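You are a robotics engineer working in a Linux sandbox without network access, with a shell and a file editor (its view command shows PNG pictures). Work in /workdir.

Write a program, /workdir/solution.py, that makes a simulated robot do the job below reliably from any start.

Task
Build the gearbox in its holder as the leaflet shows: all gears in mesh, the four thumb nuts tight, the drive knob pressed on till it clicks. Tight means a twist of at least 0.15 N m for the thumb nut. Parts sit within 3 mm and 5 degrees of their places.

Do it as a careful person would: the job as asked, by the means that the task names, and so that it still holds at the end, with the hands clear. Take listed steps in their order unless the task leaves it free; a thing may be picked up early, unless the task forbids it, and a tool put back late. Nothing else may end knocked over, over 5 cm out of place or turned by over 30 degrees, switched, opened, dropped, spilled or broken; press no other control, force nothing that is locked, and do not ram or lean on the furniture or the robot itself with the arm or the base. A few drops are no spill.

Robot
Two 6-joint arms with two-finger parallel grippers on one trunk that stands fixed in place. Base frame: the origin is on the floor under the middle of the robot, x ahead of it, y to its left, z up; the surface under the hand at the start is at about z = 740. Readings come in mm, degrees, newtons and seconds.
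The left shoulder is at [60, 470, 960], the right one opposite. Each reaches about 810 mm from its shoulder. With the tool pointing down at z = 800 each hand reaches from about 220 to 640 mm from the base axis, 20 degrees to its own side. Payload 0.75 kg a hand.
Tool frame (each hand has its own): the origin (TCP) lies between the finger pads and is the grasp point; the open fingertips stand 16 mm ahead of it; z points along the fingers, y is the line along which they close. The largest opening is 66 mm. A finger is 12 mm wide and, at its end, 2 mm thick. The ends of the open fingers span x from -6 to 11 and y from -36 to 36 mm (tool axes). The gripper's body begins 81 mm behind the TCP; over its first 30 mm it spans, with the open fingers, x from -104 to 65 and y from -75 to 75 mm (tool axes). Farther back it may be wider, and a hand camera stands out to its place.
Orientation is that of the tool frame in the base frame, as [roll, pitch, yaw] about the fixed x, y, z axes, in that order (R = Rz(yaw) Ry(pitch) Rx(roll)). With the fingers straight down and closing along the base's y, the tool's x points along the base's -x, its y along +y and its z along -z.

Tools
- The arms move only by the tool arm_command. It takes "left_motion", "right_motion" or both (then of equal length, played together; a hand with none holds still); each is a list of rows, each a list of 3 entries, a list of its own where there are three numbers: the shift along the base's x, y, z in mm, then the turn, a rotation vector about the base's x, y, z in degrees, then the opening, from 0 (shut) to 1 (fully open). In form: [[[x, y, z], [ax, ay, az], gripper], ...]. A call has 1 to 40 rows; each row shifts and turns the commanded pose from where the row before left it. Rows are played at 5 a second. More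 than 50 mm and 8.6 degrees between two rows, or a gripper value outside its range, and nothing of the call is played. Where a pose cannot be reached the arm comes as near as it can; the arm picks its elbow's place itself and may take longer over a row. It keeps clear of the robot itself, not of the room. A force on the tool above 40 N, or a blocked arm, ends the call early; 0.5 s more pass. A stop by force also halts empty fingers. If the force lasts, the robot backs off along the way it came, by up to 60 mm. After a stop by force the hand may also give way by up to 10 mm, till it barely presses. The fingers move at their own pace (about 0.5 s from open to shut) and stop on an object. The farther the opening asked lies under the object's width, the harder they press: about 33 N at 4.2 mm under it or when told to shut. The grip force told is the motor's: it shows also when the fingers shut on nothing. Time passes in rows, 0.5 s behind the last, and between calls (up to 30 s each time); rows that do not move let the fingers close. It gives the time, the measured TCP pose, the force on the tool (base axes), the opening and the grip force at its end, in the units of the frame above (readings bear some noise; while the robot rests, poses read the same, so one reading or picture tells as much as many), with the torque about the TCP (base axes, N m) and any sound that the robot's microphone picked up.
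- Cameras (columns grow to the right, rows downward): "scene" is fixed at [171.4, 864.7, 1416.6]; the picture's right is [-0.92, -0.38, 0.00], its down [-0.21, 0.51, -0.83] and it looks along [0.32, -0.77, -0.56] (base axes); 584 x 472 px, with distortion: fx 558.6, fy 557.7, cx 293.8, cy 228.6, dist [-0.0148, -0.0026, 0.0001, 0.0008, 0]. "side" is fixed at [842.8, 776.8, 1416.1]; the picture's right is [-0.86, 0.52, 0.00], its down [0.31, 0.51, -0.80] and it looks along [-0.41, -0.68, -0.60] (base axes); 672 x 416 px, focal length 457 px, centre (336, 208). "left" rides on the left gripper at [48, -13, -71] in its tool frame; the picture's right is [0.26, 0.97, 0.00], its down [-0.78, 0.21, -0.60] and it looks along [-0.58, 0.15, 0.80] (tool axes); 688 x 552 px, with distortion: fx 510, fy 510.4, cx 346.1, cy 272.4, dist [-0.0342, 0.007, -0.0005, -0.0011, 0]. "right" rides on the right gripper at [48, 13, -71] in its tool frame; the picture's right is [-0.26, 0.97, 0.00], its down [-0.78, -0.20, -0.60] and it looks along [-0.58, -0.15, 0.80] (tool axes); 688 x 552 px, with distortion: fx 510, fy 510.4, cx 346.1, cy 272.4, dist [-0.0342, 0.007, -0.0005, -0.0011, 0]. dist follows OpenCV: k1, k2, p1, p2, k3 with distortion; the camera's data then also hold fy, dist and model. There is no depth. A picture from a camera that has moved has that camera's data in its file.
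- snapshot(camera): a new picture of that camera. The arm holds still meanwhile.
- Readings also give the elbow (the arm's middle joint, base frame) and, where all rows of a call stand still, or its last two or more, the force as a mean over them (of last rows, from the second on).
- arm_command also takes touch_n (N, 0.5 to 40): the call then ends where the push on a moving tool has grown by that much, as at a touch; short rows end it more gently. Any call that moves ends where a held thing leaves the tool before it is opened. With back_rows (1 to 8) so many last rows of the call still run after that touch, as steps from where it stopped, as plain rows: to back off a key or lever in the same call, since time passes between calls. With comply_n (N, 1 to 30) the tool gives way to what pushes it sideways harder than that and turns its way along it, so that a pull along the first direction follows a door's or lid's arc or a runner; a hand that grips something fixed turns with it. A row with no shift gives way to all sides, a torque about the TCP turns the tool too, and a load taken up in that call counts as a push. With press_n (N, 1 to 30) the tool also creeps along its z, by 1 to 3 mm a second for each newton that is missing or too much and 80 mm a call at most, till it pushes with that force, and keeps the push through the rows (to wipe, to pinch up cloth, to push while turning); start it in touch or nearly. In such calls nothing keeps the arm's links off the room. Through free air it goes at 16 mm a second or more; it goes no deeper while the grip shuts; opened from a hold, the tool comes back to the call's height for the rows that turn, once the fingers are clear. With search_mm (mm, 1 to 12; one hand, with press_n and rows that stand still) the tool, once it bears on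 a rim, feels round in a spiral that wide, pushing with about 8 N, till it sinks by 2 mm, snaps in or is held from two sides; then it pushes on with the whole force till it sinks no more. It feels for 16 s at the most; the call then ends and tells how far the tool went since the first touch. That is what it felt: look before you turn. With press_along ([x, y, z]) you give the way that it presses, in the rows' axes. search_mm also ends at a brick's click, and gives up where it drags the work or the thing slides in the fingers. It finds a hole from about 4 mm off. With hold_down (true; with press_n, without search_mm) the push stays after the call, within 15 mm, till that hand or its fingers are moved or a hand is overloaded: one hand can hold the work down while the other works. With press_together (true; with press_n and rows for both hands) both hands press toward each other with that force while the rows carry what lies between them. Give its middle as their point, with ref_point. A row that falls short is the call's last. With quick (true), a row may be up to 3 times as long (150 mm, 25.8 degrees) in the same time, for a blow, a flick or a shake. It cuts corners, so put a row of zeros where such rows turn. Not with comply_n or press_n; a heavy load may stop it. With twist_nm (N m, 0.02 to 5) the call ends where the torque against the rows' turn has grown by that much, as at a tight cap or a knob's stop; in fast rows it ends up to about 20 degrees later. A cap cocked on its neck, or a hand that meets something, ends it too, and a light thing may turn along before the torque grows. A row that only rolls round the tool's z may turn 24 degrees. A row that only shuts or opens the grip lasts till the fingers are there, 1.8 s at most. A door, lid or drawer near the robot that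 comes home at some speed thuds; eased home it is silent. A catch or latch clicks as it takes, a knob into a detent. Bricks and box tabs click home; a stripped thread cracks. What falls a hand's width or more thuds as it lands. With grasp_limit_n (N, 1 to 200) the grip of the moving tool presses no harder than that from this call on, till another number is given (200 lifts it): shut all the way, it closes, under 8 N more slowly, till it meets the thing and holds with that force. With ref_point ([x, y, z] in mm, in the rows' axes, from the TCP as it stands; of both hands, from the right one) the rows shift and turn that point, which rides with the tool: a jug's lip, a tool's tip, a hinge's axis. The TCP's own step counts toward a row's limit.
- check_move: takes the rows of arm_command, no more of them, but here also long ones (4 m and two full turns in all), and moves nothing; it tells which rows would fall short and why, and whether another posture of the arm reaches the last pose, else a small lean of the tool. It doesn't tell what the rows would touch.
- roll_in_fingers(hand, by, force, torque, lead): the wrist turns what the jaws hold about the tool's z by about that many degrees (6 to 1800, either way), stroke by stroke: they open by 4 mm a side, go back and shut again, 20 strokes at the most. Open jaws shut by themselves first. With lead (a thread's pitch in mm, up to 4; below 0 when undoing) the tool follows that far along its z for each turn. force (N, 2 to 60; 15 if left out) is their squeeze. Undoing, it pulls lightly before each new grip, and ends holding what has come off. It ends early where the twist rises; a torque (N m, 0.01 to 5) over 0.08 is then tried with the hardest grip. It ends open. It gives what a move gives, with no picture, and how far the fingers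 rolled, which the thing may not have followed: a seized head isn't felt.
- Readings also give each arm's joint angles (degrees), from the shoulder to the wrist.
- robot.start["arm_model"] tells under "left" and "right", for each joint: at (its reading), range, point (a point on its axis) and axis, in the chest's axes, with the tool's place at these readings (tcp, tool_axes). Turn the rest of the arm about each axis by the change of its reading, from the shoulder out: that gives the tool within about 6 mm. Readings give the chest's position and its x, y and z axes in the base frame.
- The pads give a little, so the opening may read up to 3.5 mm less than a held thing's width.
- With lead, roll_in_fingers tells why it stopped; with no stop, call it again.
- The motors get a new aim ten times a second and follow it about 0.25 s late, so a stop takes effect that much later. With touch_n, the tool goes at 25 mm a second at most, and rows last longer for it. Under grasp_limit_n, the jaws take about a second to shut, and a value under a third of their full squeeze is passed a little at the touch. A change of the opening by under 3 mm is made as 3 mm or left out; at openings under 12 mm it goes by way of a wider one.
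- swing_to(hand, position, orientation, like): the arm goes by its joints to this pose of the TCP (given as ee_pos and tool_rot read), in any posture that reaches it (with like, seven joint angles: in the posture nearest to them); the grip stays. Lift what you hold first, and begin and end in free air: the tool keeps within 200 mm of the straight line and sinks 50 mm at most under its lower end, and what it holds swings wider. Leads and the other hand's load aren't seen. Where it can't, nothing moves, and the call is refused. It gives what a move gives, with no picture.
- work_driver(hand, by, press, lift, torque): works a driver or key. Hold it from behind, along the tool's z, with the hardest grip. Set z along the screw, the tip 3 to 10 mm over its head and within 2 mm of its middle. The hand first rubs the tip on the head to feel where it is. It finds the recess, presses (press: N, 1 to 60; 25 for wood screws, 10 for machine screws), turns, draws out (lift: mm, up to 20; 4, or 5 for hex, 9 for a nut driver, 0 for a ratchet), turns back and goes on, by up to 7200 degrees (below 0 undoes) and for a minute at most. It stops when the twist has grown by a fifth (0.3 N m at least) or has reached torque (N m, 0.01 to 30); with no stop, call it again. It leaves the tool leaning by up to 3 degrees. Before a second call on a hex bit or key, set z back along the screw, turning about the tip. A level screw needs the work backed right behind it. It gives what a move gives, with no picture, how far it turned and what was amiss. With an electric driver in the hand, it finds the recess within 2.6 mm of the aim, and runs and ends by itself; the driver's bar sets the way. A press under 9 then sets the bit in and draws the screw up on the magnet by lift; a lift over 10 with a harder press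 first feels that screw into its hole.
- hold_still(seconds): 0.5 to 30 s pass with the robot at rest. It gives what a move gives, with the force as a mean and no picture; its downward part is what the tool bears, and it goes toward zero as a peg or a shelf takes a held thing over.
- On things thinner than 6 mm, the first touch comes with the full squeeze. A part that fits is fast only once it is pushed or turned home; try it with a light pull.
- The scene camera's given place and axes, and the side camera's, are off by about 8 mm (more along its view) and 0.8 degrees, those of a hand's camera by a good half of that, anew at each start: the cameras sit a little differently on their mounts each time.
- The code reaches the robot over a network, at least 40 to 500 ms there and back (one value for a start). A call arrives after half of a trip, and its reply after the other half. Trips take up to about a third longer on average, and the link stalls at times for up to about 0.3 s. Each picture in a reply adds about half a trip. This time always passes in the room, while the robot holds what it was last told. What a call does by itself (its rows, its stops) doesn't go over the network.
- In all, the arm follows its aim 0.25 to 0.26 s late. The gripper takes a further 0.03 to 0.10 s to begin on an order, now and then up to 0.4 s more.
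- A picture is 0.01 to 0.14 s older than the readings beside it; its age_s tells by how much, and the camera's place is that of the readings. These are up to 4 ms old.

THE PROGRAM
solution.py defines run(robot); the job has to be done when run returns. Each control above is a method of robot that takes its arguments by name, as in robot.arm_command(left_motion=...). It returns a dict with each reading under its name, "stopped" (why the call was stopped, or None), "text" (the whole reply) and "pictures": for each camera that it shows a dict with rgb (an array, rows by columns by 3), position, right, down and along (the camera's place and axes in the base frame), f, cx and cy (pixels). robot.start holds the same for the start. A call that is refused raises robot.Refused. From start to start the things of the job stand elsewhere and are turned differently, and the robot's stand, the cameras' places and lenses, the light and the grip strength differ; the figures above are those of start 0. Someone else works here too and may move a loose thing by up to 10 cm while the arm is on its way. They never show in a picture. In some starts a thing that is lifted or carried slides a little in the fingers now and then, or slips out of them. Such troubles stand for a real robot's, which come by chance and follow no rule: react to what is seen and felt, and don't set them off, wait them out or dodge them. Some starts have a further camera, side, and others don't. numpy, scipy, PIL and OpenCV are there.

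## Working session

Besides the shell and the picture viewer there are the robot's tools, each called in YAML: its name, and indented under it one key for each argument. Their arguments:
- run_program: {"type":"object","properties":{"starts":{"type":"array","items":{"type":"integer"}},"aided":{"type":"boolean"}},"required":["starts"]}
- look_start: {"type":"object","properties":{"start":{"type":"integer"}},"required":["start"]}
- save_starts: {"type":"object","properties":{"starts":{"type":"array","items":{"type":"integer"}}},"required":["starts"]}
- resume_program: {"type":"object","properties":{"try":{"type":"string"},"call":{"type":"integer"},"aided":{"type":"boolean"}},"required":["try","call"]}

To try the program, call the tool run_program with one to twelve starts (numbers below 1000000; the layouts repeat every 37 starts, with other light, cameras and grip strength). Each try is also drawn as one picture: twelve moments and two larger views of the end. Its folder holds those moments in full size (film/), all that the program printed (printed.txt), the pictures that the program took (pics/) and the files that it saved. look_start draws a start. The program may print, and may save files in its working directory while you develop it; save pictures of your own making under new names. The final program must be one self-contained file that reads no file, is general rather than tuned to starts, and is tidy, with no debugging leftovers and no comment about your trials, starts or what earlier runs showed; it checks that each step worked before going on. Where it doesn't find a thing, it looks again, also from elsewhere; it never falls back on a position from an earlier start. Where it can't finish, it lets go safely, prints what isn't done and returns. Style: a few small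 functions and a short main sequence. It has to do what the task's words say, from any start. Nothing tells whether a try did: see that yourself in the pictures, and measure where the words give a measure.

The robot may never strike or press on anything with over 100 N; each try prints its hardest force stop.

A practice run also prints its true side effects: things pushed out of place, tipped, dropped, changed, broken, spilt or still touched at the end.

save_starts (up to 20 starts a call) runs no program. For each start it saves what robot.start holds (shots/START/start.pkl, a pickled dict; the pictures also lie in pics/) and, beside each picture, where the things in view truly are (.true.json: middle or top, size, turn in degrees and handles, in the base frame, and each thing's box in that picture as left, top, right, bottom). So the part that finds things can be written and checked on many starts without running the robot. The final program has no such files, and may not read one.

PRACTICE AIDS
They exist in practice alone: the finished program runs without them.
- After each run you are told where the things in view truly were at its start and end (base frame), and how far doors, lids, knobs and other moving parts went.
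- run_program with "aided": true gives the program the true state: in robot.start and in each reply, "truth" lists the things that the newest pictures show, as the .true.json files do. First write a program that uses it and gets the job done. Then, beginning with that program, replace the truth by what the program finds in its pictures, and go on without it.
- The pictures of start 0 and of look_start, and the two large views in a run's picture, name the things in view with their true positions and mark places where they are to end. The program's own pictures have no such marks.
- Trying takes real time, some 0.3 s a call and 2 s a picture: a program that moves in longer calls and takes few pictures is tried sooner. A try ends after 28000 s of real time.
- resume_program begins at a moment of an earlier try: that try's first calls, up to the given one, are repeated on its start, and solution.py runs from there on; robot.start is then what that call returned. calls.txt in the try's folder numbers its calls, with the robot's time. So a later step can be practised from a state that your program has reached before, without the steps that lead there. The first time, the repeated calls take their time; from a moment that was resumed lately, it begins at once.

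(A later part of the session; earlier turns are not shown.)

```bash
cd /workdir/dev; cat arm.py parts.py
```

```text
from vis import *

JOINT_AXES = (2, 1, 1, 0, 1, 0)
JOINT_LIMITS = np.array([[-170, -100, 5, -100, 9, -165], [170, 69.2, 172, 100, 120, 165]])
MASSES = ((1, (12, 0, 205), 0.79), (2, (105, 0, 0), 0.32), (3, (51, 0, 0), 0.41), (4, (47, 0, 0), 0.12), (5, (0, 0, 0), 0.7))
# Degrees by which each joint's aim has to lead it: always, per N m of load, in moving, and per N m in moving.
LEADS = np.array([[0, 0, 0.17, 0], [0, -0.19, 0.5, 0.085], [0, -0.13, 0.22, 0.055],
                  [0, -0.8, 0.1, 0.2], [0, -0.75, 0.1, 0.2], [0, 0, 0.14, 0]])
LEAD_SPREAD = np.array([[0.03, 0, 0.06, 0], [0.15, 0.03, 0.15, 0.025], [0.1, 0.03, 0.1, 0.02],
                        [0.05, 0.4, 0.05, 0.1], [0.05, 0.25, 0.05, 0.1], [0.03, 0, 0.05, 0]])
LEAST_STEP = np.array([0.05, 0.1, 0.15, 0.2, 0.12, 0.2])
BREAKAWAY = np.array([0.25, 0.3, 0.5, 0.7, 0.7, 0.7])
RELUCTANCE = np.array([0.02, 0.02, 3, 0.1, 0.05, 0.002])


class Setback(Exception):
    """Something went amiss that another try may mend."""


def links(q):
    """Frames of the six joints and of the tool, from the shoulder."""
    frames, T = [], np.eye(4)
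    for axis, angle, (x, z) in zip(JOINT_AXES, np.radians(q - (0, 0, 90, 0, 0, 0)),
                                   ((0, 0), (0, 0), (59.55, 300), (200, 0), (100, 0), (105, 0))):
        step, i, j = shift(x, 0, z), (axis + 1) % 3, (axis + 2) % 3
        step[i, i] = step[j, j] = np.cos(angle)
        step[j, i], step[i, j] = np.sin(angle), -np.sin(angle)
        T = T @ step
        frames.append(T)
    return frames + [T @ np.array([[0, 0, 1, 95.0], [0, 1, 0, 0], [-1, 0, 0, 0], [0, 0, 0, 1]])]


def jacobian(q, point=(0, 0, 0)):
    """Shift (mm) of a point of the tool and its turn (degrees), in base axes, for each degree of each joint."""
    frames = links(q)
    axes = np.array([T[:3, a] for T, a in zip(frames, JOINT_AXES)])
    arms = apply(frames[-1], point) - [T[:3, 3] for T in frames[:6]]
    return np.c_[np.radians(np.cross(axes, arms)), axes].T


def gravity(q):
    """Torque (N m) that the arm's weight puts on each joint."""
    frames = links(q)
    pulls = [(k, apply(frames[k], centre), 9.81e-3 * mass) for k, centre, mass in MASSES]
    return np.array([sum(weight * ((p[0] - T[0, 3]) * T[1, axis] - (p[1] - T[1, 3]) * T[0, axis]) for k, p, weight in pulls if k >= j)
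                     for j, (T, axis) in enumerate(zip(frames, JOINT_AXES))])


def solve_joints(T):
    """Joint angles for a tool pose given from the shoulder, and how far the wrist is stretched (mm)."""
    wrist = T[:3, 3] - 200 * T[:3, 2]
    upper, far = np.hypot(59.55, 300), np.linalg.norm(wrist)
    at_shoulder = np.arccos(np.clip((upper ** 2 + far ** 2 - 300 ** 2) / (2 * upper * far), -1, 1))
    at_elbow = np.arccos(np.clip((far ** 2 - upper ** 2 - 300 ** 2) / (2 * upper * 300), -1, 1))
    kink = np.arctan2(59.55, 300)
    waist, shoulder = np.arctan2(wrist[1], wrist[0]), np.arccos(wrist[2] / far) - at_shoulder - kink
    c, s = np.cos(waist), np.sin(waist)
    cp, sp = np.sin(shoulder + at_elbow + kink), -np.cos(shoulder + at_elbow + kink)
    R = np.array([[c * cp, s * cp, -sp], [-s, c, 0], [c * sp, s * sp, cp]]) @ T[:3, :3]
    return np.degrees([waist, shoulder, at_elbow + kink, np.arctan2(R[1, 2], -R[2, 2]),
                       np.arccos(np.clip(R[0, 2], -1, 1)), np.arctan2(R[0, 1], -R[0, 0])]), far


def gap(A, B):
    """Shift and turn, in base axes, that take pose A to pose B."""
    return np.r_[B[:3, 3] - A[:3, 3], twist(frame(rot=B[:3, :3] @ A[:3, :3].T))[3:]]


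def nudge(J, miss):
    """Steps of the shoulder, and of as few other joints as will do, that take up a miss."""
    ways = []
    for used in product((0, 1), (1,), *4 * [(0, 1)]):
        A = J * used
        step = np.linalg.solve(A.T @ A + 0.01 * np.eye(6), A.T @ miss)
        if np.delete(np.abs(step) >= LEAST_STEP * used, 1).all():
            ways.append((np.sum((miss - A @ step) ** 2) + 0.5 * np.sum((A * LEAST_STEP) ** 2) + 0.01 * step @ step, step))
    return min(ways, key=lambda way: way[0])[1]


def leaning(heading, lean):
    """Tool orientation with the fingers down, tipped by lean toward the heading; they close level."""
    return turn(z=heading) @ turn(y=180 - lean)


def heading_of(T):
    return yaw_of(T @ turn(y=-180))


def told_pose(position, orientation):
    return frame(position, Rotation.from_euler('xyz', orientation, degrees=True).as_matrix())


def camera_pose(data):
    U, _, V = np.linalg.svd(np.array([data['right'], data['down'], data['along']]).T)
    return frame(data['position'], U @ V)


class Arm:
    """One arm. Poses are true ones: the arm's build errors, its sag and its friction are made up for here."""

    def __init__(self, robot, name):
        self.robot, self.name = robot, name
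        start = robot.start
        self.shoulder = np.add(start['chest position'], start['arm_model'][name]['point'][1])
        self.side = 1 if name == 'left' else -1
        self.signs = np.array([-self.side, 1, 1, -self.side, 1, -self.side])
        self.given_mount = untwist(np.array([48.1, -12.8, -70.8, -31.14, -23.97, 72.44]) if name == 'left' else
                                   np.array([48.1, 12.8, -70.8, -25.67, -33.36, 100.79]))
        self.leads, self.doubts = LEADS.copy(), np.array([np.diag(spread ** 2) for spread in LEAD_SPREAD])
        self.set_errors(np.zeros(17))
        self.opening, self.anchored, self.heard = 66.0, False, []
        self.read(start)
        self.command = self.motor_pose(self.at_ease())

    def set_errors(self, errors):
        """Errors of the six joint zeros, of the camera's mount (six) and of the arm's foot (five)."""
        self.errors, self.zeros = errors, errors[:6]
        self.mount = self.given_mount @ untwist(errors[6:12])
        self.foot = shift(*self.shoulder) @ untwist(np.r_[errors[12:], 0])

    def motor_pose(self, q):
        return shift(*self.shoulder) @ links(q)[-1]

    def pose_at(self, q):
        return self.foot @ links(q + self.zeros)[-1]

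    @property
    def pose(self):
        return self.pose_at(self.q)

    def joints_for(self, T):
        return solve_joints(inv(self.foot) @ T)[0] - self.zeros

    def strain(self, T):
        """How hard this pose is on the arm: 0 well within its limits, endless beyond them."""
        q, far = solve_joints(inv(self.foot) @ T)
        q = q - self.zeros
        if far > 602 or (q < JOINT_LIMITS[0]).any() or (q > JOINT_LIMITS[1]).any():
            return np.inf
        return max(far - 570, 0) / 15 + max(far - 590, 0) / 2 + max(q[1] - 66, 0) + max(24 - q[4], 0) / 6

    def bearing(self, point):
        return np.degrees(np.arctan2(point[1] - self.shoulder[1], point[0] - self.shoulder[0]))

    def swing(self, T):
        """How far the tool's heading is turned from the way in which the arm points."""
        return wrap(heading_of(T) - self.bearing(T[:3, 3]))

    def match_joints(self, q, T, weight):
        """Joint angles near these that give the pose, which is the finer reading."""
        J, W = jacobian(q), np.square([1, 1, 1, weight, weight, weight])
        return q + np.linalg.solve(J.T @ (J * W[:, None]) + np.eye(6), J.T @ (W * gap(self.motor_pose(q), T)))

    def read(self, reply):
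        told = told_pose(reply[self.name + '_ee_pos'], reply[self.name + '_tool_rot'])
        self.angles = reply[self.name + '_joint angles']
        self.q = self.match_joints(np.array(self.angles)[[0, 1, 3, 4, 5, 6]] * self.signs, told, 1)
        self.width, self.push = reply[self.name + '_width'], reply[self.name + '_contact_force'][2]
        self.moment = np.array(reply[self.name + '_moment'])
        self.heard += [reply['heard']] if reply.get('heard') else []
        self.reply = reply

    def look(self):
        data = self.robot.snapshot(camera=self.name)['pictures'][self.name]
        told = frame(self.motor_pose(self.q)[:3, 3], (camera_pose(data) @ inv(self.given_mount))[:3, :3])
        self.q = self.match_joints(self.q, told, 10)
        return data

    def terms(self, q, way, push=0):
        load = gravity(q) + (push * np.degrees(jacobian(q)[2]) / 1000 if push else 0)
        return np.c_[np.ones(6), load, way, way * np.abs(load)]

    def aim_for(self, q, way, push=0):
        """Aims that bring the joints to q, each moving its way (0: at rest), while the tool bears down with push."""
        return q + (self.leads * self.terms(q, way, push)).sum(1)

    def at_ease(self):
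        return self.aim_for(self.q, np.zeros(6))

    def learn(self, way):
        """Take note of the leads at which the joints that went these ways have come to rest."""
        for j, x in enumerate(self.terms(self.q, way)):
            if way[j]:
                P = self.doubts[j] + np.diag((0.15 * LEAD_SPREAD[j]) ** 2)
                gain = P @ x / (x @ P @ x + 0.18 ** 2)
                self.leads[j] += gain * np.clip(self.aim[j] - self.q[j] - x @ self.leads[j], -0.6, 0.6)
                self.doubts[j] = P - np.outer(gain, x @ P)

    def anchor(self):
        """Swing to where the tool is anyway, so that rows start from a known command."""
        if not self.anchored:
            T = self.motor_pose(self.at_ease())
            position, orientation = T[:3, 3].round(1), Rotation.from_matrix(T[:3, :3]).as_euler('xyz', degrees=True).round(1)
            try:
                self.read(self.robot.swing_to(hand=self.name, position=position.tolist(), orientation=orientation.tolist(), like=self.angles))
                self.command, self.anchored = told_pose(position, orientation), not self.reply['stopped']
            except self.robot.Refused:
                pass

    def rows_to(self, T, longest):
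        """Rows that take the command to this pose; they are rounded as the robot rounds them."""
        step, rows = gap(self.command, T), []
        for left in range(int(max(np.linalg.norm(step[:3]) / 49, np.linalg.norm(step[3:]) / 8.5) / longest) + 1, 0, -1):
            step = gap(self.command, T) / left
            move, spin = step[:3].round(1), step[3:].round(2)
            self.command = frame(self.command[:3, 3] + move, (turn(*spin) @ self.command)[:3, :3])
            rows.append([move.tolist(), spin.tolist(), min(self.opening / 66, 1.0)])
        return rows

    def play(self, aims, opening=None, after=0, **options):
        """Send joint aims as rows of the arm's command; the opening changes after so many of them."""
        rows = []
        for k, aim in enumerate(aims):
            if opening is not None and k == after:
                self.opening = float(opening)
            rows += self.rows_to(self.motor_pose(aim), 3 if options.get('quick') else 1)
        self.aim = aims[-1]
        for k in range(0, len(rows), 40):
            self.read(self.robot.arm_command(**{self.name + '_motion': rows[k:k + 40]}, **options))
            if self.reply['stopped']:
                self.command, self.anchored = self.motor_pose(self.q), False
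                raise Setback(f'the {self.name} arm {self.reply["stopped"]}')

    def path(self, A, B, speed):
        """Poses from A to B, swinging about the shoulder, a row apart and easing in and out."""
        ends = []
        for T in (A, B):
            bearing = self.bearing(T[:3, 3])
            place = apply(turn(z=-bearing), T[:3, 3] - self.shoulder)
            ends.append(np.r_[bearing, place, self.swing(T), twist(turn(y=-180) @ turn(z=-heading_of(T)) @ T)[3:]])
        whole, step = gap(A, B), ends[1] - ends[0]
        n = int(max(np.linalg.norm(whole[:3]) / speed, np.linalg.norm(whole[3:]) / 6, abs(step[4]) / 7)) + 2
        t = np.arange(1, n + 1) / n
        return [shift(*self.shoulder) @ turn(z=v[0]) @ shift(*v[1:4]) @ leaning(v[4], 0) @ turn(*v[5:])
                for v in ends[0] + np.outer(t - 0.4 * np.sin(2 * np.pi * t) / (2 * np.pi), step)]

    def aims_along(self, poses, push=0):
        """Aims that lead through these poses, and how far each joint has then gone since it last turned round."""
        aims, last, run = [], self.q, np.zeros(6)
        for goal in map(self.joints_for, poses):
            run, last = np.where((goal - last) * run > 0, run, 0) + goal - last, goal
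            aims.append(self.aim_for(goal, np.sign(run) * (np.abs(run) > 0.08), push))
        return aims, run

    def move(self, *poses, speed=35, settle=True, **options):
        """Go through free air, by way of these poses."""
        self.anchor()
        aims, run = self.aims_along([U for A, B in zip((self.pose,) + poses, poses) for U in self.path(A, B, speed)])
        self.play(aims + settle * aims[-1:], **options)
        if settle:
            say('   move', self.aim - self.q - (self.leads * self.terms(self.q, np.sign(run))).sum(1), np.sign(run) * (np.abs(run) > 0.8), twist(inv(poses[-1]) @ self.pose)[:3], 'F %.1f' % self.push)  # dev
            self.learn(np.sign(run) * (np.abs(run) > 0.8))

    def grip(self, opening, **options):
        """Move the fingers alone, with the joints at ease."""
        self.play(2 * [self.at_ease()], opening, after=1, **options)

    def line_up(self, T, point, lever, within):
        """Nudge the joints till a swing of the shoulder alone would bring the tool's point down to its place at T.

        The lever (mm) is how far from that point a wrong yaw tells."""
        q, weights = self.joints_for(T), np.array([1, 1, 1, 0.6, 0.6, np.radians(lever)])
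        q[1] += 7 / jacobian(q, point)[2, 1]
        if apply(self.pose, point)[2] - apply(T, point)[2] > 11:
            self.move(self.pose_at(q), speed=5)
        for tries in range(8):
            J = jacobian(self.q + self.zeros, point)
            miss = np.r_[apply(T, point) - apply(self.pose, point), gap(self.pose, T)[3:]]
            left = miss - J[:, 1] * miss[2] / J[2, 1]
            amiss, askew = np.hypot(*left[:2]) + lever * abs(np.radians(left[5])), np.hypot(*left[3:5]) > 0.9 + 0.1 * tries
            say('   line', (turn(z=-self.q[0])[:3, :3] @ left[:3])[:2], left[3:], 'h %.1f' % -miss[2], 'F %.1f' % self.push)  # dev
            if amiss > 25:
                raise Setback(f'the {self.name} arm does not get there')
            step = nudge(J * weights[:, None], miss * weights)
            height = step[1] * -J[2, 1]
            step[1] = 0 if 3.5 < height < 12 else (7 - height) / J[2, 1]
            way = np.sign(step) * (np.abs(step) > LEAST_STEP)
            if amiss < within + 0.08 * tries and not askew or not way.any() or tries == 7:
                return
            aim, kick = self.aim_for(self.q + step * np.abs(way), way), way * np.maximum(BREAKAWAY - np.abs(step), 0)
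            self.play([aim + kick, aim - 0.4 * kick, aim - 0.4 * kick])

    def sink(self, depth, toward=None, push=0):
        """Lower the tool by its shoulder; the other joints rest, or go to the pose given. Gives whether it was free."""
        J = jacobian(self.q + self.zeros)
        step = np.zeros(6) if toward is None else self.joints_for(toward) - self.q
        step[1] += (-depth - J[2] @ step) / J[2, 1]
        way = np.sign(step) * (np.abs(step) > 1.7 * LEAST_STEP)
        way[1] = 1
        n = int(depth / 2.5) + 1
        aims = [self.aim_for(self.q + step * (k + 1) / n, way, push) for k in range(n)]
        self.play(aims + aims[-1:])
        if self.push < 4.5 and not push:
            self.learn(np.eye(6)[1])
        return self.push < 6

    def spiral(self, T, point, radius, rocking):
        """Bear down lightly while the tool's point goes twice round its place at T, rocking by so many degrees."""
        weights = np.array([1, 1, 1, 0.15, 0.15, 0.3])
        J = jacobian(self.q + self.zeros, point) * weights[:, None]
        steps = np.linalg.solve(J.T @ J + np.diag(RELUCTANCE), J.T) * weights
        centre = np.r_[(apply(T, point) - apply(self.pose, point))[:2], -1, 0, 0, gap(self.pose, T)[5]]
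        aims, last = [], self.q
        for k, r in enumerate([*np.linspace(radius - 0.8, radius, 16), 0]):
            q = self.q + steps @ (centre + (r * np.cos(k * np.pi / 4), r * np.sin(k * np.pi / 4), 0, 0, 0, rocking * np.sin(k * 1.18)))
            way, last = np.tanh((q - last) / 0.05), q
            way[1] = 1
            aims.append(self.aim_for(q, way, push=1.5))
        self.play(aims + aims[-1:])
from arm import *

TABLE, PLATE = 740.0, 754.2
STUDS = 35.355 * np.array([(1, 1), (-1, 1), (-1, -1), (1, -1)])
STUD_TOP, SHAFT_TOP = 84.2, 99.7
PAD = np.array([3.2, 0, 13])
PINS = 24 * np.array([(1, 0), (-0.5, 0.866), (-0.5, -0.866)])


def plate_shape():
    """The base plate with its studs, from the middle of its top."""
    m = Shape()
    for s in (-1, 1):
        m.line((50.1 * s, -45, 0), (50.1 * s, 45, 0), 30)
        m.line((-45, 50.1 * s, 0), (45, 50.1 * s, 0), 30)
    for x, y in STUDS:
        m.wall(2.9, 2, STUD_TOP - 4, x, y, 20)
        m.tube(2.9, 0, STUD_TOP - 3, x, y)
        m.circle(1.9, STUD_TOP, x, y, 12)
        m.circle(2.9, 0, x, y, 12)
    m.circle(12.3, 0)
    m.box(50.1, 50.1, -10, 0)
    return m


def holder_shape():
    """The base plate in its holder."""
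    m = plate_shape()
    for s in (-1, 1):
        m.line((64.9 * s, -68, -10), (64.9 * s, 68, -10), 20)
        m.line((-58, 74.9 * s, -10), (58, 74.9 * s, -10), 20)
    for x, y in np.sign(STUDS):
        m.circle(3.95, -9.55, 57.07 * x, 67.08 * y, 12)
    m.box(64.9, 74.9, -13, -10)
    return m


def loft(*levels):
    """Corners of a solid from its levels, each a z with the spans along x and y."""
    return np.array([(x, y, z) for z, *span in levels for x in span[:2] for y in span[2:]], float)


def finger_corners(width, side):
    """Corners of one finger in the tool's frame."""
    corners = loft((16.3, -1, 8.4, -0.1, 1.5), (-18, -23.4, 14.7, 3.5, 17.3), (-35, -30, 18, 5.2, 26), (-75, -32, 25, 5.2, 28))
    return (corners + (0, width / 2, 0)) * (1, side, 1)


def fingers_shape(width):
    m = Shape()
    for side in (-1, 1):
        m.hull(finger_corners(width, side))
    return m


def skin(corners):
    """Points about 5 mm apart on the faces of a solid, given as four corners for each of its levels."""
    rings = corners.reshape(-1, 4, 3)[:, [0, 1, 3, 2]]
    faces = [rings[0]] + [(a[k - 1], a[k], b[k], b[k - 1]) for a, b in zip(rings, rings[1:]) for k in range(4)]
    points = []
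    for a, b, c, d in faces:
        for u in np.linspace(0, 1, int(np.linalg.norm(c - d) / 5) + 2):
            points.append(np.linspace(a + u * (b - a), d + u * (c - d), int(np.linalg.norm(d - a) / 5) + 2))
    return np.vstack(points)


FINGER_SKIN = np.vstack([skin(finger_corners(0, 1)), skin(loft((-35, 15, 19, 6, 27), (-46, 15, 30, 6, 28), (-56, 15, 29, 6, 28)))])
RAIL = loft((-70, -20, 16, -76, 76), (-96, -23, 19, -76, 76))
WRIST = loft((-90, -30, 26, -33, 33), (-200, -30, 30, -30, 30))
CAMERA = loft((-63, 38, 47, 2, 24), (-69, 28, 57, 0, 26), (-80, 17, 65, 0, 26), (-93, 17, 55, -4, 22))
BRACKET = loft((-98, -106, -25, -24, 24), (-140, -106, -25, -24, 24))
BODY_SKIN = np.vstack([skin(solid) for solid in (RAIL, WRIST, CAMERA, BRACKET)])


def hand_skin(*openings):
    """Points on the right hand, with its fingers at each of these openings; the left hand is its mirror image."""
    return np.vstack([BODY_SKIN] + [(FINGER_SKIN + (0, w / 2, 0)) * (1, side, 1) for w in openings for side in (-1, 1)])


def clearance(points, posts):
    """How near the points come to upright cylinders (x, y, radius, top)."""
    posts = posts[(posts[:, :2] + posts[:, 2:3] + 20 > points[:, :2].min(0)).all(1) &
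                  (posts[:, :2] - posts[:, 2:3] - 20 < points[:, :2].max(0)).all(1)]
    points = points[points[:, 2] < posts[:, 3].max(initial=0) + 20]
    side = np.hypot(points[:, :1] - posts[:, 0], points[:, 1:2] - posts[:, 1]) - posts[:, 2]
    return np.maximum(side, points[:, 2:] - posts[:, 3]).min(initial=20)


def room_for(arm, T, hand, posts):
    return clearance(apply(T, hand * (1, -arm.side, 1)), posts)


def carrier_shape(disc, planets=0):
    """A carrier's disc and pins, with so many planets on them."""
    m = Shape()
    m.drum(28.9, disc - 7.1, disc, n=60)
    for x, y in PINS[planets:]:
        m.pin(disc, disc + 19.55, x, y)
    for x, y in PINS[:planets]:
        m.drum(7.47, disc + 12.1, disc + 21.1, x, y, 4.12)
        m.tube(13, disc, disc + 12, x, y)
    return m


def output_shape():
    m = carrier_shape(26.15)
    m.drum(12, 0, 9)
    m.tube(15, 9, 19)
    return m


def middle_shape():
    m = carrier_shape(28.8)
    m.gear(12.5)
    m.tube(7, 12.5, 21.7)
    return m


def planet_shape():
    m = Shape()
    m.gear(12.1)
    m.drum(7.47, 12.1, 21.1, bore=4.12)
    return m


def shaft_shape(foot):
    m = Shape()
    m.pin(foot, 52.5)
    return m


def sun_shape():
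    m = shaft_shape(22.7)
    m.gear(12.9)
    m.drum(6.9, 12.9, 22.7)
    return m


def housing_shape(height, bore):
    m = Shape()
    m.drum(44, 0, height, n=80)
    m.tubes[0] = (0, 0, 44, bore, 0, height)
    for x, y in STUDS:
        m.drum(6.97, 0, height, x, y, 3.29, 24)
    return m


def ring_shape():
    m = housing_shape(29.5, 38.7)
    m.circle(38.7, 0, n=60)
    for k in range(36):
        for s in (-1, 1):
            m.line(*apply(turn(z=10 * k), [(35, 0.62 * s, 29.5), (38.5, 1.7 * s, 29.5)]), 2)
    return m


def cover_shape():
    m = housing_shape(15.8, 0)
    m.drum(15.95, 15.8, 25.8, bore=11.95, n=40)
    m.circle(5.9, 19.2, n=20)
    return m


def bearing_shape():
    m = Shape()
    m.drum(10.97, 0, 7, bore=4.34)
    m.circle(9.41, 7)
    m.circle(6.03, 7, n=24)
    return m


def nut_shape():
    m = Shape()
    m.circle(11, 14)
    m.circle(3.31, 14, n=26)
    m.circle(11.3, 4.3)
    m.wall(11.3, 4.3, 14)
    m.tube(11, 4.3, 14, bore=3.31)
    m.drum(6.5, 0, 4.3, n=24)
    return m


def knob_shape():
    m = Shape()
    m.drum(24.05, 7.8, 19.8, n=60)
    m.tube(10, 0, 7.8)
    return m


class Part:
    """One kind of part, upright, from the middle of its foot.

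    colour: limits of hue, saturation and brightness (the table's is 1). period: the turn after which it looks
    the same, 0 if round. posts: upright cylinders (x, y, radius, top) that hold it, the first being its body.
    grip: the width between the pads, and the height of the fingertips. lever: the radius at which its turn has to fit."""

    def __init__(self, name, count, shape, colour, period, posts, grip, feet=(TABLE,)):
        self.name, self.count, self.shape, self.colour, self.period, self.feet = name, count, shape, colour, period, feet
        self.posts, (self.width, self.tips) = np.array(posts, float), grip
        self.radius, self.height = (np.hypot(*self.posts[:, :2].T) + self.posts[:, 2]).max(), self.posts[:, 3].max()
        self.lever = {0: 2, 90: 50}.get(period, 13)

    def yaws(self, step):
        return np.arange(0, self.period or 1, step)

    def copies(self):
        """The turns that leave the part as it is."""
        return [turn(z=a) for a in np.arange(0, 360, self.period or 10)]

    def grips(self, lean):
        """Poses of the tool, from the part, in which it can be gripped at this lean."""
        lowest = 3.3 * np.cos(np.radians(lean)) + 5.2 * np.sin(np.radians(lean))
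        tool = shift(z=self.tips + lowest) @ leaning(0, lean) @ shift(*-PAD)
        if self is RING:
            return [turn(z=a) @ shift(39.3) @ turn(z=b) @ tool for a in (-15, -5, 5, 15) for b in (-90, 90)]
        if self in CARRIERS:
            return [shift(*PINS[0]) @ turn(z=a) @ tool for a in range(80, 281, 10)]
        return [turn(z=a) @ tool for a in self.yaws(10)]

    def firm_grips(self, lean):
        """The grips that close along a carrier's radius, so that a push on its gear cannot tip it in the fingers."""
        return [grip for grip in self.grips(lean) if abs(grip[0, 1]) > 0.97]

    def corner_grips(self, lean):
        """Grips for a small part in a corner: the wide open hand stands to one side of it, and one finger draws it in."""
        aside, tool = (66 - self.width) / 2 - 4.5, shift(z=-self.tips) @ self.grips(lean)[0]
        return [turn(z=a) @ shift(0, side * aside, self.tips + 0.6) @ turn(x=-side * cant) @ tool
                for side in (-1, 1) for cant in (0, 6) for a in np.arange(0, self.period or 10, 2.5)]

    def posts_at(self, T):
        tops = apply(T, np.c_[self.posts[:, :2], self.posts[:, 3]])
        return np.c_[tops[:, :2], self.posts[:, 2], tops[:, 2]]


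HOLDER = holder_shape()
ORANGE = (14, 29, 0.63, 1, 0.5, 9)
OUTPUT = Part('output carrier', 1, output_shape(), ORANGE, 120, [(0, 0, 29, 26.2)] + [(x, y, 3.9, 45.7) for x, y in PINS], (7.8, 33))
MIDDLE = Part('middle carrier', 1, middle_shape(), (208, 236, 0.5, 1, 0.3, 9), 120,
              [(0, 0, 29, 28.8)] + [(x, y, 3.9, 48.4) for x, y in PINS], (7.8, 35.5))
RING = Part('ring gear', 2, ring_shape(), (-30, 330, 0, 0.27, 0.36, 1.3), 90,
            [(0, 0, 44, 29.5)] + [(x, y, 7, 29.5) for x, y in STUDS], (9.4, 19))
PLANET = Part('planet gear', 6, planet_shape(), (41, 60, 0.7, 1, 0.3, 9), 30, [(0, 0, 7.5, 21.1), (0, 0, 13.6, 12.1)], (15, 13.6))
SUN = Part('sun gear', 1, sun_shape(), (-15, 13, 0.62, 1, 0.2, 9), 30, [(0, 0, 3.9, 52.5), (0, 0, 7, 22.7), (0, 0, 13.6, 13)], (7.8, 30))
COVER = Part('cover', 1, cover_shape(), (155, 195, 0.45, 1, 0.15, 9), 90,
             [(0, 0, 16, 25.8), (0, 0, 44, 15.8)] + [(x, y, 7, 15.8) for x, y in STUDS], (31.9, 17.3))
BEARING = Part('ball bearing', 1, bearing_shape(), (208, 240, 0.33, 1, 0.3, 9), 0, [(0, 0, 11, 7)], (22, 2), (TABLE + 16, TABLE))
NUT = Part('thumb nut', 4, nut_shape(), (-30, 330, 0, 0.5, 0, 0.5), 0, [(0, 0, 11, 14)], (22, 4.8))
KNOB = Part('drive knob', 1, knob_shape(), ORANGE, 0, [(0, 0, 24.3, 19.8)], (48.3, 9))
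PARTS = (OUTPUT, MIDDLE, RING, PLANET, SUN, COVER, BEARING, NUT, KNOB)
GEARS, SMALL, CARRIERS = (MIDDLE, PLANET, SUN), (PLANET, SUN, NUT), (OUTPUT, MIDDLE)
```

```bash
cd /workdir/dev; cat cell.py plan.py
```

```text
from arm import *
from parts import *

ERROR_SPREAD = np.array([1.5, 1, 1, 4, 3, 3, 4, 4, 4, 0.3, 0.3, 0.3, 8, 5, 3, 0.35, 0.35])
STANDING, CASING = (10, 10, 1.0, 0.2, 0.2, 10), (1, 1, 0.5, 0.1, 0.1, 0.4)
CORE_IN_VIEW, CORE_UNDER_LOAD = (1.5, 1.5, 0.1, 0.1, 0.1, 5), (0.4, 0.4, 0.4, 0.1, 0.1, 1.5)
WOOD = (24, 42, 0.35, 0.75, 0.3, 9)
SWEEP = ((15, 260, -30), (12, 440, -10), (-8, 440, -10), (-15, 260, -30), (-28, 440, -10),
         (-42, 270, -30), (-48, 440, -12), (-66, 400, -22), (-68, 270, -30))
HOLDER_VIEWS = ((0, 0, 0, 280), (-15, 0, 0, 260), (0, -30, 0, 240), (15, 0, -30, 220), (30, -30, 0, 230),
                (32, 0, 0, 200), (30, 30, 0, 230), (15, 0, 30, 220), (0, 30, 0, 240), (0, 0, 60, 320), (0, 0, -60, 320))
PLATFORM = (185 - 1e5, 0, 1e5, 833)


class Unfinished(Exception):
    pass


class View(Picture):
    """A hand camera's picture, with the posture in which it was taken."""

    def __init__(self, arm):
        super().__init__(arm.look())
        self.arm, self.q = arm, arm.q
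        self.fingers, self.hsv = (fingers_shape(arm.width), inv(arm.mount)), None
        hidden = np.zeros(self.rgb.shape[:2], np.uint8)
        for side in (-1, 1):
            corners = finger_corners(arm.width, side)
            corners[12:] = (corners[8:12] + corners[12:]) / 2
            cv2.fillConvexPoly(hidden, cv2.convexHull(self.project(apply(inv(arm.mount), corners)).astype(np.int32)), 1)
        self.clear = cv2.dilate(hidden, np.ones((9, 9))) == 0

    @property
    def camera(self):
        return self.arm.pose_at(self.q) @ self.arm.mount

    def on_level(self, uv, z):
        """Where the rays through these pixels meet the level z."""
        C = self.camera
        rays = self.rays(uv) @ C[:3, :3].T
        return C[:3, 3] + rays * (z - C[2, 3]) / np.minimum(rays[:, 2:], -0.05)

    def mask(self, colour):
        """The pixels of this colour, leaving out the hand's own fingers."""
        if self.hsv is None:
            self.hsv = cv2.cvtColor(self.smooth / 255, cv2.COLOR_RGB2HSV)
            self.hsv[..., 0] = (self.hsv[..., 0] + 30) % 360 - 30
            wood = cv2.inRange(self.hsv, (24, 0.35, 0.15), (42, 0.68, 1)) > 0
            self.hsv[..., 2] /= np.percentile(self.hsv[wood, 2], 60) if wood.any() else 0.6
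        return (cv2.inRange(self.hsv, colour[0::2], colour[1::2]) > 0) & self.clear

    def match(self, shape, guesses, reach, spread, others=()):
        """Best fit near these poses (base frame): the pose, the share of edge matched, and the share in view."""
        C = inv(self.camera)
        others = [self.fingers] + [(other, C @ T) for other, T in others]
        starts = self.search(shape, [C @ T for T in guesses], reach, others)[:3]
        fits = [self.fit(shape, T, spread, others, (5, 3, 2, 2), prior=C @ self.settle(inv(C) @ T, guesses[0])) for _, T in starts]
        if not fits:
            return guesses[0], 0.0, 0.0
        T, share, _ = max(fits, key=lambda fit: fit[1])
        eye = inv(T)[:3, 3]
        return inv(C) @ T, share, len(self.outline(shape, T, others)[0]) / (~shape.hides(shape.samples(eye)[0], eye)).sum()

    def settle(self, T, like):
        """T moved along its line of sight to the height of the other pose, and tilted as that is."""
        eye = self.camera[:3, 3]
        place = eye + (T[:3, 3] - eye) * (like[2, 3] - eye[2]) / (T[2, 3] - eye[2])
        return frame(place, (like @ turn(z=yaw_of(inv(like) @ T)))[:3, :3])

    def onto_axis(self, T, seat):
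        """T moved along its line of sight to where that passes the upright through the seat."""
        sight = self.camera[:3, 3] - T[:3, 3]
        return shift(*sight * ((seat - T)[:2, 3] @ sight[:2]) / (sight[:2] @ sight[:2])) @ T

    def spot(self, part, foot, holder, known):
        """Share of matched edge and pose of each such part that stands at this level, away from the known places."""
        found, wood = [], self.mask(WOOD)
        mask = cv2.morphologyEx(self.mask(part.colour).astype(np.uint8), cv2.MORPH_CLOSE, np.ones((3, 3)))
        if part is NUT:  # as dark as the holder's base
            base = apply(inv(self.camera) @ holder, loft((-15, -67, 67, -77, 77), (-10, -67, 67, -77, 77)))
            cv2.fillConvexPoly(mask, cv2.convexHull(self.project(base).astype(np.int32)), 0)
        for pixels in blobs(cv2.morphologyEx(mask, cv2.MORPH_OPEN, np.ones((2, 2)))):
            points = self.on_level(pixels, foot + 0.7 * part.posts[0, 3] * (part is not SUN) + 10 * (part is SUN))
            (x, y), radius = cv2.minEnclosingCircle(points[:, :2].astype(np.float32))
            if not 0.6 * part.radius < radius < 1.25 * part.radius + 12 or not within_reach(x, y) or \
                    any(np.hypot(x - T[0, 3], y - T[1, 3]) < part.radius for T in known):
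                continue
            around = Shape()
            around.circle(part.radius + (10 if foot == TABLE else 33), TABLE, x, y)
            uv = self.project(apply(inv(self.camera), around.points)).astype(int).clip(0, self.size - 1)
            if wood[uv[:, 1], uv[:, 0]].mean() < 0.3:
                continue
            guesses = [shift(x, y, foot) @ turn(z=a) for a in part.yaws(max(part.period / 18, 5))]
            T, share, seen = self.match(part.shape, guesses, 8 + part.radius / 3, STANDING)
            if share > 0.5 and seen > 0.7 and abs(T[2, 3] - foot) < 5:
                found.append((share * seen, upright(T)))
        return found


def within_reach(x, y):
    return x > 150 and np.hypot(x - 60, abs(y) - 470) < 800


def blobs(mask, least=30):
    count, labels, stats, _ = cv2.connectedComponentsWithStats(mask.astype(np.uint8))
    return [np.argwhere(labels == k)[:, ::-1] for k in range(1, count) if stats[k, cv2.CC_STAT_AREA] >= least]


class Thing:
    """A part as last seen: on the table, or built in."""

    def __init__(self, part, pose):
        self.part, self.shape, self.pose, self.built = part, part.shape, pose, False


class Cell:
    """The two arms and what is known of the table."""

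    def __init__(self, robot):
        self.arms = [Arm(robot, 'left'), Arm(robot, 'right')]
        self.holder, self.sightings, self.things, self.stand, self.busy = None, [], [], None, None
        self.casing, self.core, self.load, self.unseen = plate_shape(), None, None, 0

    def park(self, arm):
        arm.move(shift(z=max(0, 960 - arm.pose[2, 3])) @ arm.pose, shift(*arm.shoulder[:2], 1010) @ shift(270) @ leaning(0, 0))
        arm.anchored = False

    def use(self, arm):
        """Get the other arm out of this one's way."""
        for other in self.arms:
            if other is not arm and other.name == self.busy:
                self.park(other)
        self.busy = arm.name

    def sweep(self, arm, swing=0):
        """Pictures of this arm's half of the table."""
        views = []
        self.use(arm)
        arm.move(shift(z=max(0, 960 - arm.pose[2, 3])) @ arm.pose, settle=False)
        for bearing, reach, lean in SWEEP:
            arm.move(shift(*arm.shoulder[:2], 1010) @ turn(z=arm.side * bearing + swing) @ shift(reach) @ leaning(0, lean), opening=66)
            views.append(View(arm))
        return views

    def spot_holder(self, views):
        """The holder's pose as the best of these pictures shows it, or None."""
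        best, pose = 170, None
        for view in views:
            red, blue = view.smooth[..., 0], view.smooth[..., 2]
            white = ((blue > 0.7 * red) & (blue > 1.6 * np.median(blue))).astype(np.uint8)
            for pixels in blobs(cv2.morphologyEx(white, cv2.MORPH_OPEN, np.ones((13, 13))), 2000):
                (x, y), size, yaw = cv2.minAreaRect(view.on_level(pixels[::7], PLATE)[:, :2].astype(np.float32))
                if 75 < min(size) and max(size) < 135:
                    guesses = [inv(view.camera) @ shift(x, y, PLATE + z) @ turn(z=yaw + a + b)
                               for z in (-20, 0, 20) for a in (0, 90) for b in (-5, 0, 5)]
                    T, share = self.fit_holder(view, guesses, 30)[:2]
                    merit = share ** 2 * len(view.outline(HOLDER, T, [view.fingers])[0])
                    if merit > best:
                        best, pose = merit, upright(view.camera @ T)
        return pose

    def fit_holder(self, view, guesses, reach):
        fits = [view.fit(HOLDER, T, (20, 20, 20, 5, 5, 5), [view.fingers], (10, 8, 6, 4, 3, 2, 2))
                for _, T in view.search(HOLDER, guesses, reach, [view.fingers])[:3]]
        return max(fits, key=lambda fit: fit[1], default=(np.eye(4), 0.0, None))

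    def view_pose(self, arm, point, lean, swing, roll, distance, floor):
        """Tool pose from which the camera looks at the point, as near as the arm gets."""
        R = leaning(arm.bearing(point) + swing, lean) @ turn(z=roll)
        T = shift(*(point - apply(R @ arm.mount, (0, 0, distance)))) @ R
        T[2, 3] = max(T[2, 3], floor)
        for _ in range(60):
            if solve_joints(inv(arm.foot) @ T)[1] > 585:
                T[:2, 3] -= 0.01 * (T[:2, 3] - arm.shoulder[:2])
        return T

    def calibrate(self, arm):
        """Look at the holder from many sides, and learn the arm's errors from what is seen."""
        seen = 0
        self.use(arm)
        for lean, swing, roll, distance in HOLDER_VIEWS:
            arm.move(self.view_pose(arm, apply(self.holder, (0, 0, 35)), lean, swing, roll, distance, PLATE + 145))
            view = View(arm)
            guesses = [inv(view.camera) @ self.holder @ shift(z=z) @ turn(z=a)
                       for z in ((-20, -10, 0, 10, 20) if seen < 4 else (0,)) for a in ((-6, -3, 0, 3, 6) if seen < 4 else (0,))]
            T, share, info = self.fit_holder(view, guesses, 110 if seen < 4 else 30)
            if share > 0.62:
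                seen += 1
                self.add_sighting(view, T, info)
                self.adjust()
        return seen >= 7

    def add_sighting(self, view, T, info):
        spread = np.linalg.inv(info) + np.diag(np.square([0.15, 0.15, 0.15, 0.04, 0.04, 0.04]))
        self.sightings.append((view.arm, view.q, T, np.linalg.cholesky(np.linalg.inv(spread)).T))

    def adjust(self):
        """The arms' errors and the holder's place that agree best with all sightings."""
        def misses(x):
            self.holder = shift(x[0], x[1], PLATE) @ turn(z=x[2])
            for arm, errors in zip(self.arms, x[3:].reshape(2, -1)):
                arm.set_errors(errors)
            return np.array([W @ twist(inv(arm.pose_at(q) @ arm.mount @ T) @ self.holder) for arm, q, T, W in self.sightings])

        x = np.concatenate([self.holder[:2, 3], [yaw_of(self.holder)]] + [arm.errors for arm in self.arms])
        hold = np.diag(np.r_[0, 0, 0, np.tile(1 / ERROR_SPREAD ** 2, 2)])
        for _ in range(2):
            miss = misses(x)
            J = np.stack([(misses(x + 1e-3 * e) - miss) / 1e-3 for e in np.eye(len(x))], 2)
            weight = np.ones(len(miss))
            for _ in range(8):
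                step = -np.linalg.solve(np.einsum('n,nij,nik->jk', weight, J, J) + hold,
                                        np.einsum('n,nij,ni->j', weight, J, miss) + hold @ x)
                weight = 1 / (1 + ((miss + J @ step) ** 2).sum(1) / 25)
            x = x + step
        return misses(x)

    def missing(self, part):
        return part.count - sum(thing.part is part for thing in self.things)

    def note(self, views, least=0.7):
        """Add the parts that these pictures show well and that are not known yet; gives the doubtful finds."""
        doubtful = []
        for part in filter(self.missing, PARTS):
            known = [thing.pose for thing in self.things]
            found = [find for view in views for foot in part.feet for find in view.spot(part, foot, self.holder, known)]
            for merit, T in sorted(found, key=lambda find: -find[0]):
                if merit < least:
                    doubtful.append((part, T))
                elif self.missing(part) and self.is_free(T[:2, 3], part.radius / 2):
                    self.things.append(Thing(part, T))
                    if part is BEARING and T[2, 3] > TABLE + 8:
                        self.stand = T[:2, 3]
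        return doubtful

    def find(self, views):
        """Note what these pictures show, with a closer look at doubtful finds; gives whether all parts are known."""
        for part, T in self.note(views):
            if self.missing(part) and self.is_free(T[:2, 3], part.radius / 2):
                say('  closer', part.name, T[:3, 3])  # dev
                self.note([self.watch(self.arm_near(T), T[:3, 3], 220)], 0.66)
        return not any(map(self.missing, PARTS))

    def arm_near(self, T):
        return min(self.arms, key=lambda arm: np.linalg.norm(arm.shoulder - T[:3, 3]))

    def is_free(self, place, radius):
        return np.abs(apply(inv(self.holder), (*place, PLATE))[:2]).max() > 50 + radius and \
            all(np.linalg.norm(place - thing.pose[:2, 3]) > radius + 0.8 * thing.part.radius for thing in self.things)

    def is_over_gearbox(self, T):
        return np.abs((inv(self.holder) @ T)[:2, 3]).max() < 60

    def posts(self, but=None, at=None):
        """All that stands up from the table, as upright cylinders; for work at the gearbox, not its wide bodies."""
        posts = [(*apply(self.holder, (x, y, 0))[:2], 3, PLATE + STUD_TOP) for x, y in STUDS]
        posts += [(*apply(self.holder, (x, y, 0))[:2], 29, PLATE) for x in (-30, 30) for y in (-30, 30)] + [PLATFORM]
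        bearing, inside = but is not None and but.part is BEARING, at is not None and self.is_over_gearbox(at)
        if self.stand is not None and not bearing:
            posts += [(*self.stand, 35, TABLE + 6), (*self.stand, 7, TABLE + 23)]
        for thing in self.things:
            if thing is not but:
                posts += [post for post in thing.part.posts_at(thing.pose)
                          if not (thing.built and inside) or post[2] < 12 or post[3] > PLATE + 80 and not bearing]
        return np.array(posts)

    def posts_to_come(self):
        """The finished gearbox, as upright cylinders."""
        posts = [(0, 0, 44, 76), (0, 0, 16, 86), (0, 0, 4, SHAFT_TOP)] + [(x, y, 11, 92) for x, y in STUDS]
        return np.array([(*apply(self.holder, (x, y, 0))[:2], radius, PLATE + top) for x, y, radius, top in posts])

    def on_core(self, T):
        """This pose, shifted to the axis or the pin of the loose core that is nearest."""
        places = apply(self.core.pose, [(x, y, 0) for x, y in ((0, 0), *PINS)])[:, :2]
        return frame((*places[np.linalg.norm(places - T[:2, 3], axis=1).argmin()], T[2, 3]), T[:3, :3])

    def around(self, thing, T):
        """Shapes and poses of what may hide part of a thing at this pose."""
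        near = [(other.part.shape, other.pose) for other in self.things
                if other is not thing and np.linalg.norm(other.pose[:2, 3] - T[:2, 3]) < 100]
        return near + [(HOLDER, self.holder)]

    def register(self, view):
        """The small shift at which this picture shows the gearbox; the pose of its loose core is brought up to date."""
        C = inv(view.camera)
        others = [view.fingers] + ([(self.load.part.shape, C @ self.load.pose)] if self.load else [])
        T, share, _ = view.fit(self.casing, C @ self.holder, CASING, others, (8, 6, 4, 3, 2, 2), about=shift(z=50))
        error = inv(C) @ T @ inv(self.holder) if share > 0.58 else np.eye(4)
        self.unseen = self.unseen + 1 if share < 0.35 else 0
        if self.unseen > 3:
            raise Unfinished('the gearbox no longer sits in its holder')
        say('  casing', twist(shift(z=-50) @ inv(self.holder) @ inv(C) @ T @ shift(z=50)), 'share %.2f' % share, len(view.outline(self.casing, T, others)[0]))  # dev
        LOG[-1].setdefault('fits', []).append((self.casing, T))  # dev
        if self.core:
            C = C @ error
            others += [(self.casing, C @ self.holder)] + [(t.shape, C @ t.pose) for t in self.things if t.built and t.part is BEARING]
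            T, share, _ = view.fit(self.core.shape, C @ self.core.pose, CORE_UNDER_LOAD if self.load else CORE_IN_VIEW, others,
                                   (10, 8, 6, 4, 3, 2, 2))
            say('  core', twist(inv(self.core.pose) @ inv(C) @ T), twist(inv(self.holder) @ inv(C) @ T), 'share %.2f' % share, len(view.outline(self.core.shape, T, others)[0]))  # dev
            LOG[-1]['fits'].append((self.core.shape, T))  # dev
            if share > 0.55 and np.hypot(*(inv(C) @ T - self.holder)[:2, 3]) < 2.5:
                self.core.pose = shift(*(inv(C) @ T)[:2, 3], self.core.pose[2, 3]) @ turn(z=yaw_of(inv(C) @ T))
        return error

    def watch(self, arm, point, distance=190, swing=0):
        """A picture of the point from above, with the hand clear of everything."""
        self.use(arm)
        lean = np.clip((np.linalg.norm(point[:2] - arm.shoulder[:2]) - 640) / 4, 0, 25) - np.clip((330 - point[0]) / 3, 0, 30)
        T, posts = self.view_pose(arm, point, lean, swing, 0, distance, TABLE + 70), self.posts()
        while room_for(arm, T, hand_skin(66), posts) < 18:
            T = self.view_pose(arm, point, lean, swing, 0, distance, T[2, 3] + 10)
        self.travel(arm, T, opening=66)
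        return View(arm)

    def travel(self, arm, T, hang=20, **options):
        """Go straight to the pose if the way is clear, else up, over and down; hang is how far the load reaches down."""
        high = PLATE + 112 + hang
        A = arm.pose
        hand, posts = hand_skin(arm.opening, options.get('opening', arm.opening)), self.posts()
        if self.load is None and all(room_for(arm, U, hand, posts) > 10 for U in arm.path(A, T, 12)):
            return arm.move(T, speed=25, **options)
        if A[2, 3] < high - 3:
            arm.move(shift(z=high - A[2, 3]) @ A, speed=25, settle=False)
        return arm.move(*[shift(z=high - T[2, 3]) @ T][:int(T[2, 3] < high - 3)], T, **options)
from cell import *

LEANS = (0, 8, 15, 20, 25, 30, 35, 40, 45, 50, 55)


def rate(arm, T, hand, posts):
    """Merit of a tool pose: clear of the posts, well within reach, and with the wrist little twisted."""
    swing = abs(arm.swing(T))
    strain = np.inf if swing > 145 else arm.strain(T)
    if strain < np.inf:
        strain = max(strain, arm.strain(shift(z=max(0, PLATE + 135 - T[2, 3])) @ T))
    if strain == np.inf or apply(T, BODY_SKIN)[:, 2].min() < TABLE + 6:
        return -np.inf
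    room = room_for(arm, T, hand, posts)
    return -np.inf if room < 1 else -24 / min(room, 14) - strain - (swing / 60) ** 2


def best_pose(arm, poses, hand, posts):
    return max(((rate(arm, T, hand, posts), T) for T in poses), key=lambda pair: pair[0])


def best_stroke(arm, poses, hand, posts):
    """Merit and poses of the best clockwise stroke, given tool poses 10 degrees apart all round a nut."""
    merits = np.array([rate(arm, T, hand, posts) for T in poses])
    strokes = [np.arange(k, k - n, -1) for k in range(len(poses)) for n in range(7, 24, 2)]
    merit, stroke = max(((merits[stroke].min() + len(stroke) / 3 - 4.5, stroke) for stroke in strokes), key=lambda pair: pair[0])
    return min(merit, -1.7), [poses[k] for k in stroke]


def choose_grip(cell, arm, thing, goals):
    """Merit, tool pose for taking the thing, and the pose in which the thing is then set down."""
    part, here, there = thing.part, cell.posts(thing, thing.pose), cell.posts(thing, goals[0])
    wide, narrow = (hand_skin(part.width, min(part.width + more, 66)) for more in (14, 7))
    inside = cell.is_over_gearbox(goals[0])
    ways = [(lean, 0, part.firm_grips if part is MIDDLE and inside else part.grips, wide) for lean in LEANS]
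    if part in SMALL and not inside:
        ways += [(lean, 8, part.corner_grips, hand_skin(part.width, 40, 66)) for lean in np.arange(22.5, 58, 2.5)]
    own = part.posts[1:] if part is RING else part.posts[2:]
    best = (-np.inf, None, None)
    for lean, cost, grips, hand in ways:
        cost += lean / 12 + max(lean - 35, 0) / 3
        for grip in grips(lean):
            if -3.4 - cost < best[0] or part in (RING, OUTPUT, MIDDLE) and clearance(apply(grip, wide), own) < 3:
                continue
            take, pick = best_pose(arm, [thing.pose @ copy @ grip for copy in part.copies()], hand, here)
            if take - 1.7 - cost > best[0]:
                places = [goal @ copy @ grip for goal in goals for copy in part.copies()]
                if part is NUT and inside:
                    put, (place, *_) = best_stroke(arm, places, narrow, there)
                else:
                    put, place = best_pose(arm, places, narrow, there)
                if take + put - cost > best[0]:
                    best = (take + put - cost, pick, place @ inv(pick) @ thing.pose)
    return best


def free_places(cell, thing):
    """Places on the table with room round them, those first that both arms reach best."""
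    others = np.array([(*other.pose[:2, 3], other.part.radius) for other in cell.things if other is not thing] +
                      [(*cell.stand, 35)] * (cell.stand is not None))
    places = []
    for x in range(310 + int(thing.part.radius), 620, 15):
        for y in range(-360, 361, 15):
            beside = np.maximum(np.abs(apply(inv(cell.holder), (x, y, PLATE))[:2]) - (65, 75), 0)
            room = min(np.linalg.norm(beside), (np.hypot(others[:, 0] - x, others[:, 1] - y) - others[:, 2]).min()) - thing.part.radius
            if room > 12:
                places.append((np.hypot(x - 60, abs(y) + 470) - 3 * min(room, 40), x, y))
    return [shift(x, y, TABLE) for _, x, y in sorted(places)]


def will_be_hemmed_in(cell, thing):
    """Whether the finished gearbox would leave no good grip on a loose thing."""
    part = thing.part
    hand, posts = hand_skin(part.width, min(part.width + 14, 66)), np.r_[cell.posts(thing), cell.posts_to_come()]
    poses = (thing.pose @ copy @ grip for lean in LEANS[:-2] for grip in part.grips(lean) for copy in part.copies())
    return 0 < thing.pose[0, 3] - cell.holder[0, 3] < 200 and not any(rate(arm, T, hand, posts) > -7 for T in poses for arm in cell.arms)


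def choose_clearing(cell):
    """Arm, thing and goals for moving a thing aside that will be hemmed in and can be taken now; else None."""
    best = (-np.inf, None)
    for thing in cell.things:
        if not thing.built and not cell.is_over_gearbox(thing.pose) and will_be_hemmed_in(cell, thing):
            stops = [place @ turn(z=a) for place in free_places(cell, thing)[:150:6] for a in thing.part.yaws(30)]
            for arm in cell.arms:
                merit, _, stop = choose_grip(cell, arm, thing, stops)
                if merit > best[0]:
                    best = (merit, (arm, thing, [shift(*stop[:3, 3]) @ turn(z=a) for a in thing.part.yaws(15)]))
    return best[1]


def choose_way(cell, things, goals):
    """Arm, thing and goals for the next pick: these goals if they can be reached well, else a place on the way."""
    merit, arm, thing = max(((choose_grip(cell, arm, thing, goals)[0], arm, thing) for thing in things for arm in cell.arms),
                            key=lambda way: way[0])
    best = (merit, arm, thing, goals)
    if merit > -13:
        return best[1:]
    places = free_places(cell, things[0])[:60:6]
    tries = [(thing, place) for place in places for thing in things]
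    for count, (thing, place) in enumerate(tries):
        stops = [place @ turn(z=a) for a in thing.part.yaws(15)]
        (first, _, stop), arm = max(((choose_grip(cell, arm, thing, stops), arm) for arm in cell.arms), key=lambda way: way[0][0])
        if first > -np.inf:
            now, thing.pose = thing.pose, stop
            second = max(choose_grip(cell, arm, thing, goals)[0] for arm in cell.arms)
            thing.pose = now
            if min(first, second) - 3 > best[0]:
                best = (min(first, second) - 3, arm, thing, [stop])
        if best[0] > -14 - count / 2:
            break
    if best[0] == -np.inf:
        raise Unfinished(f'no way was found to take the {things[0].part.name} to its place')
    return best[1:]
```

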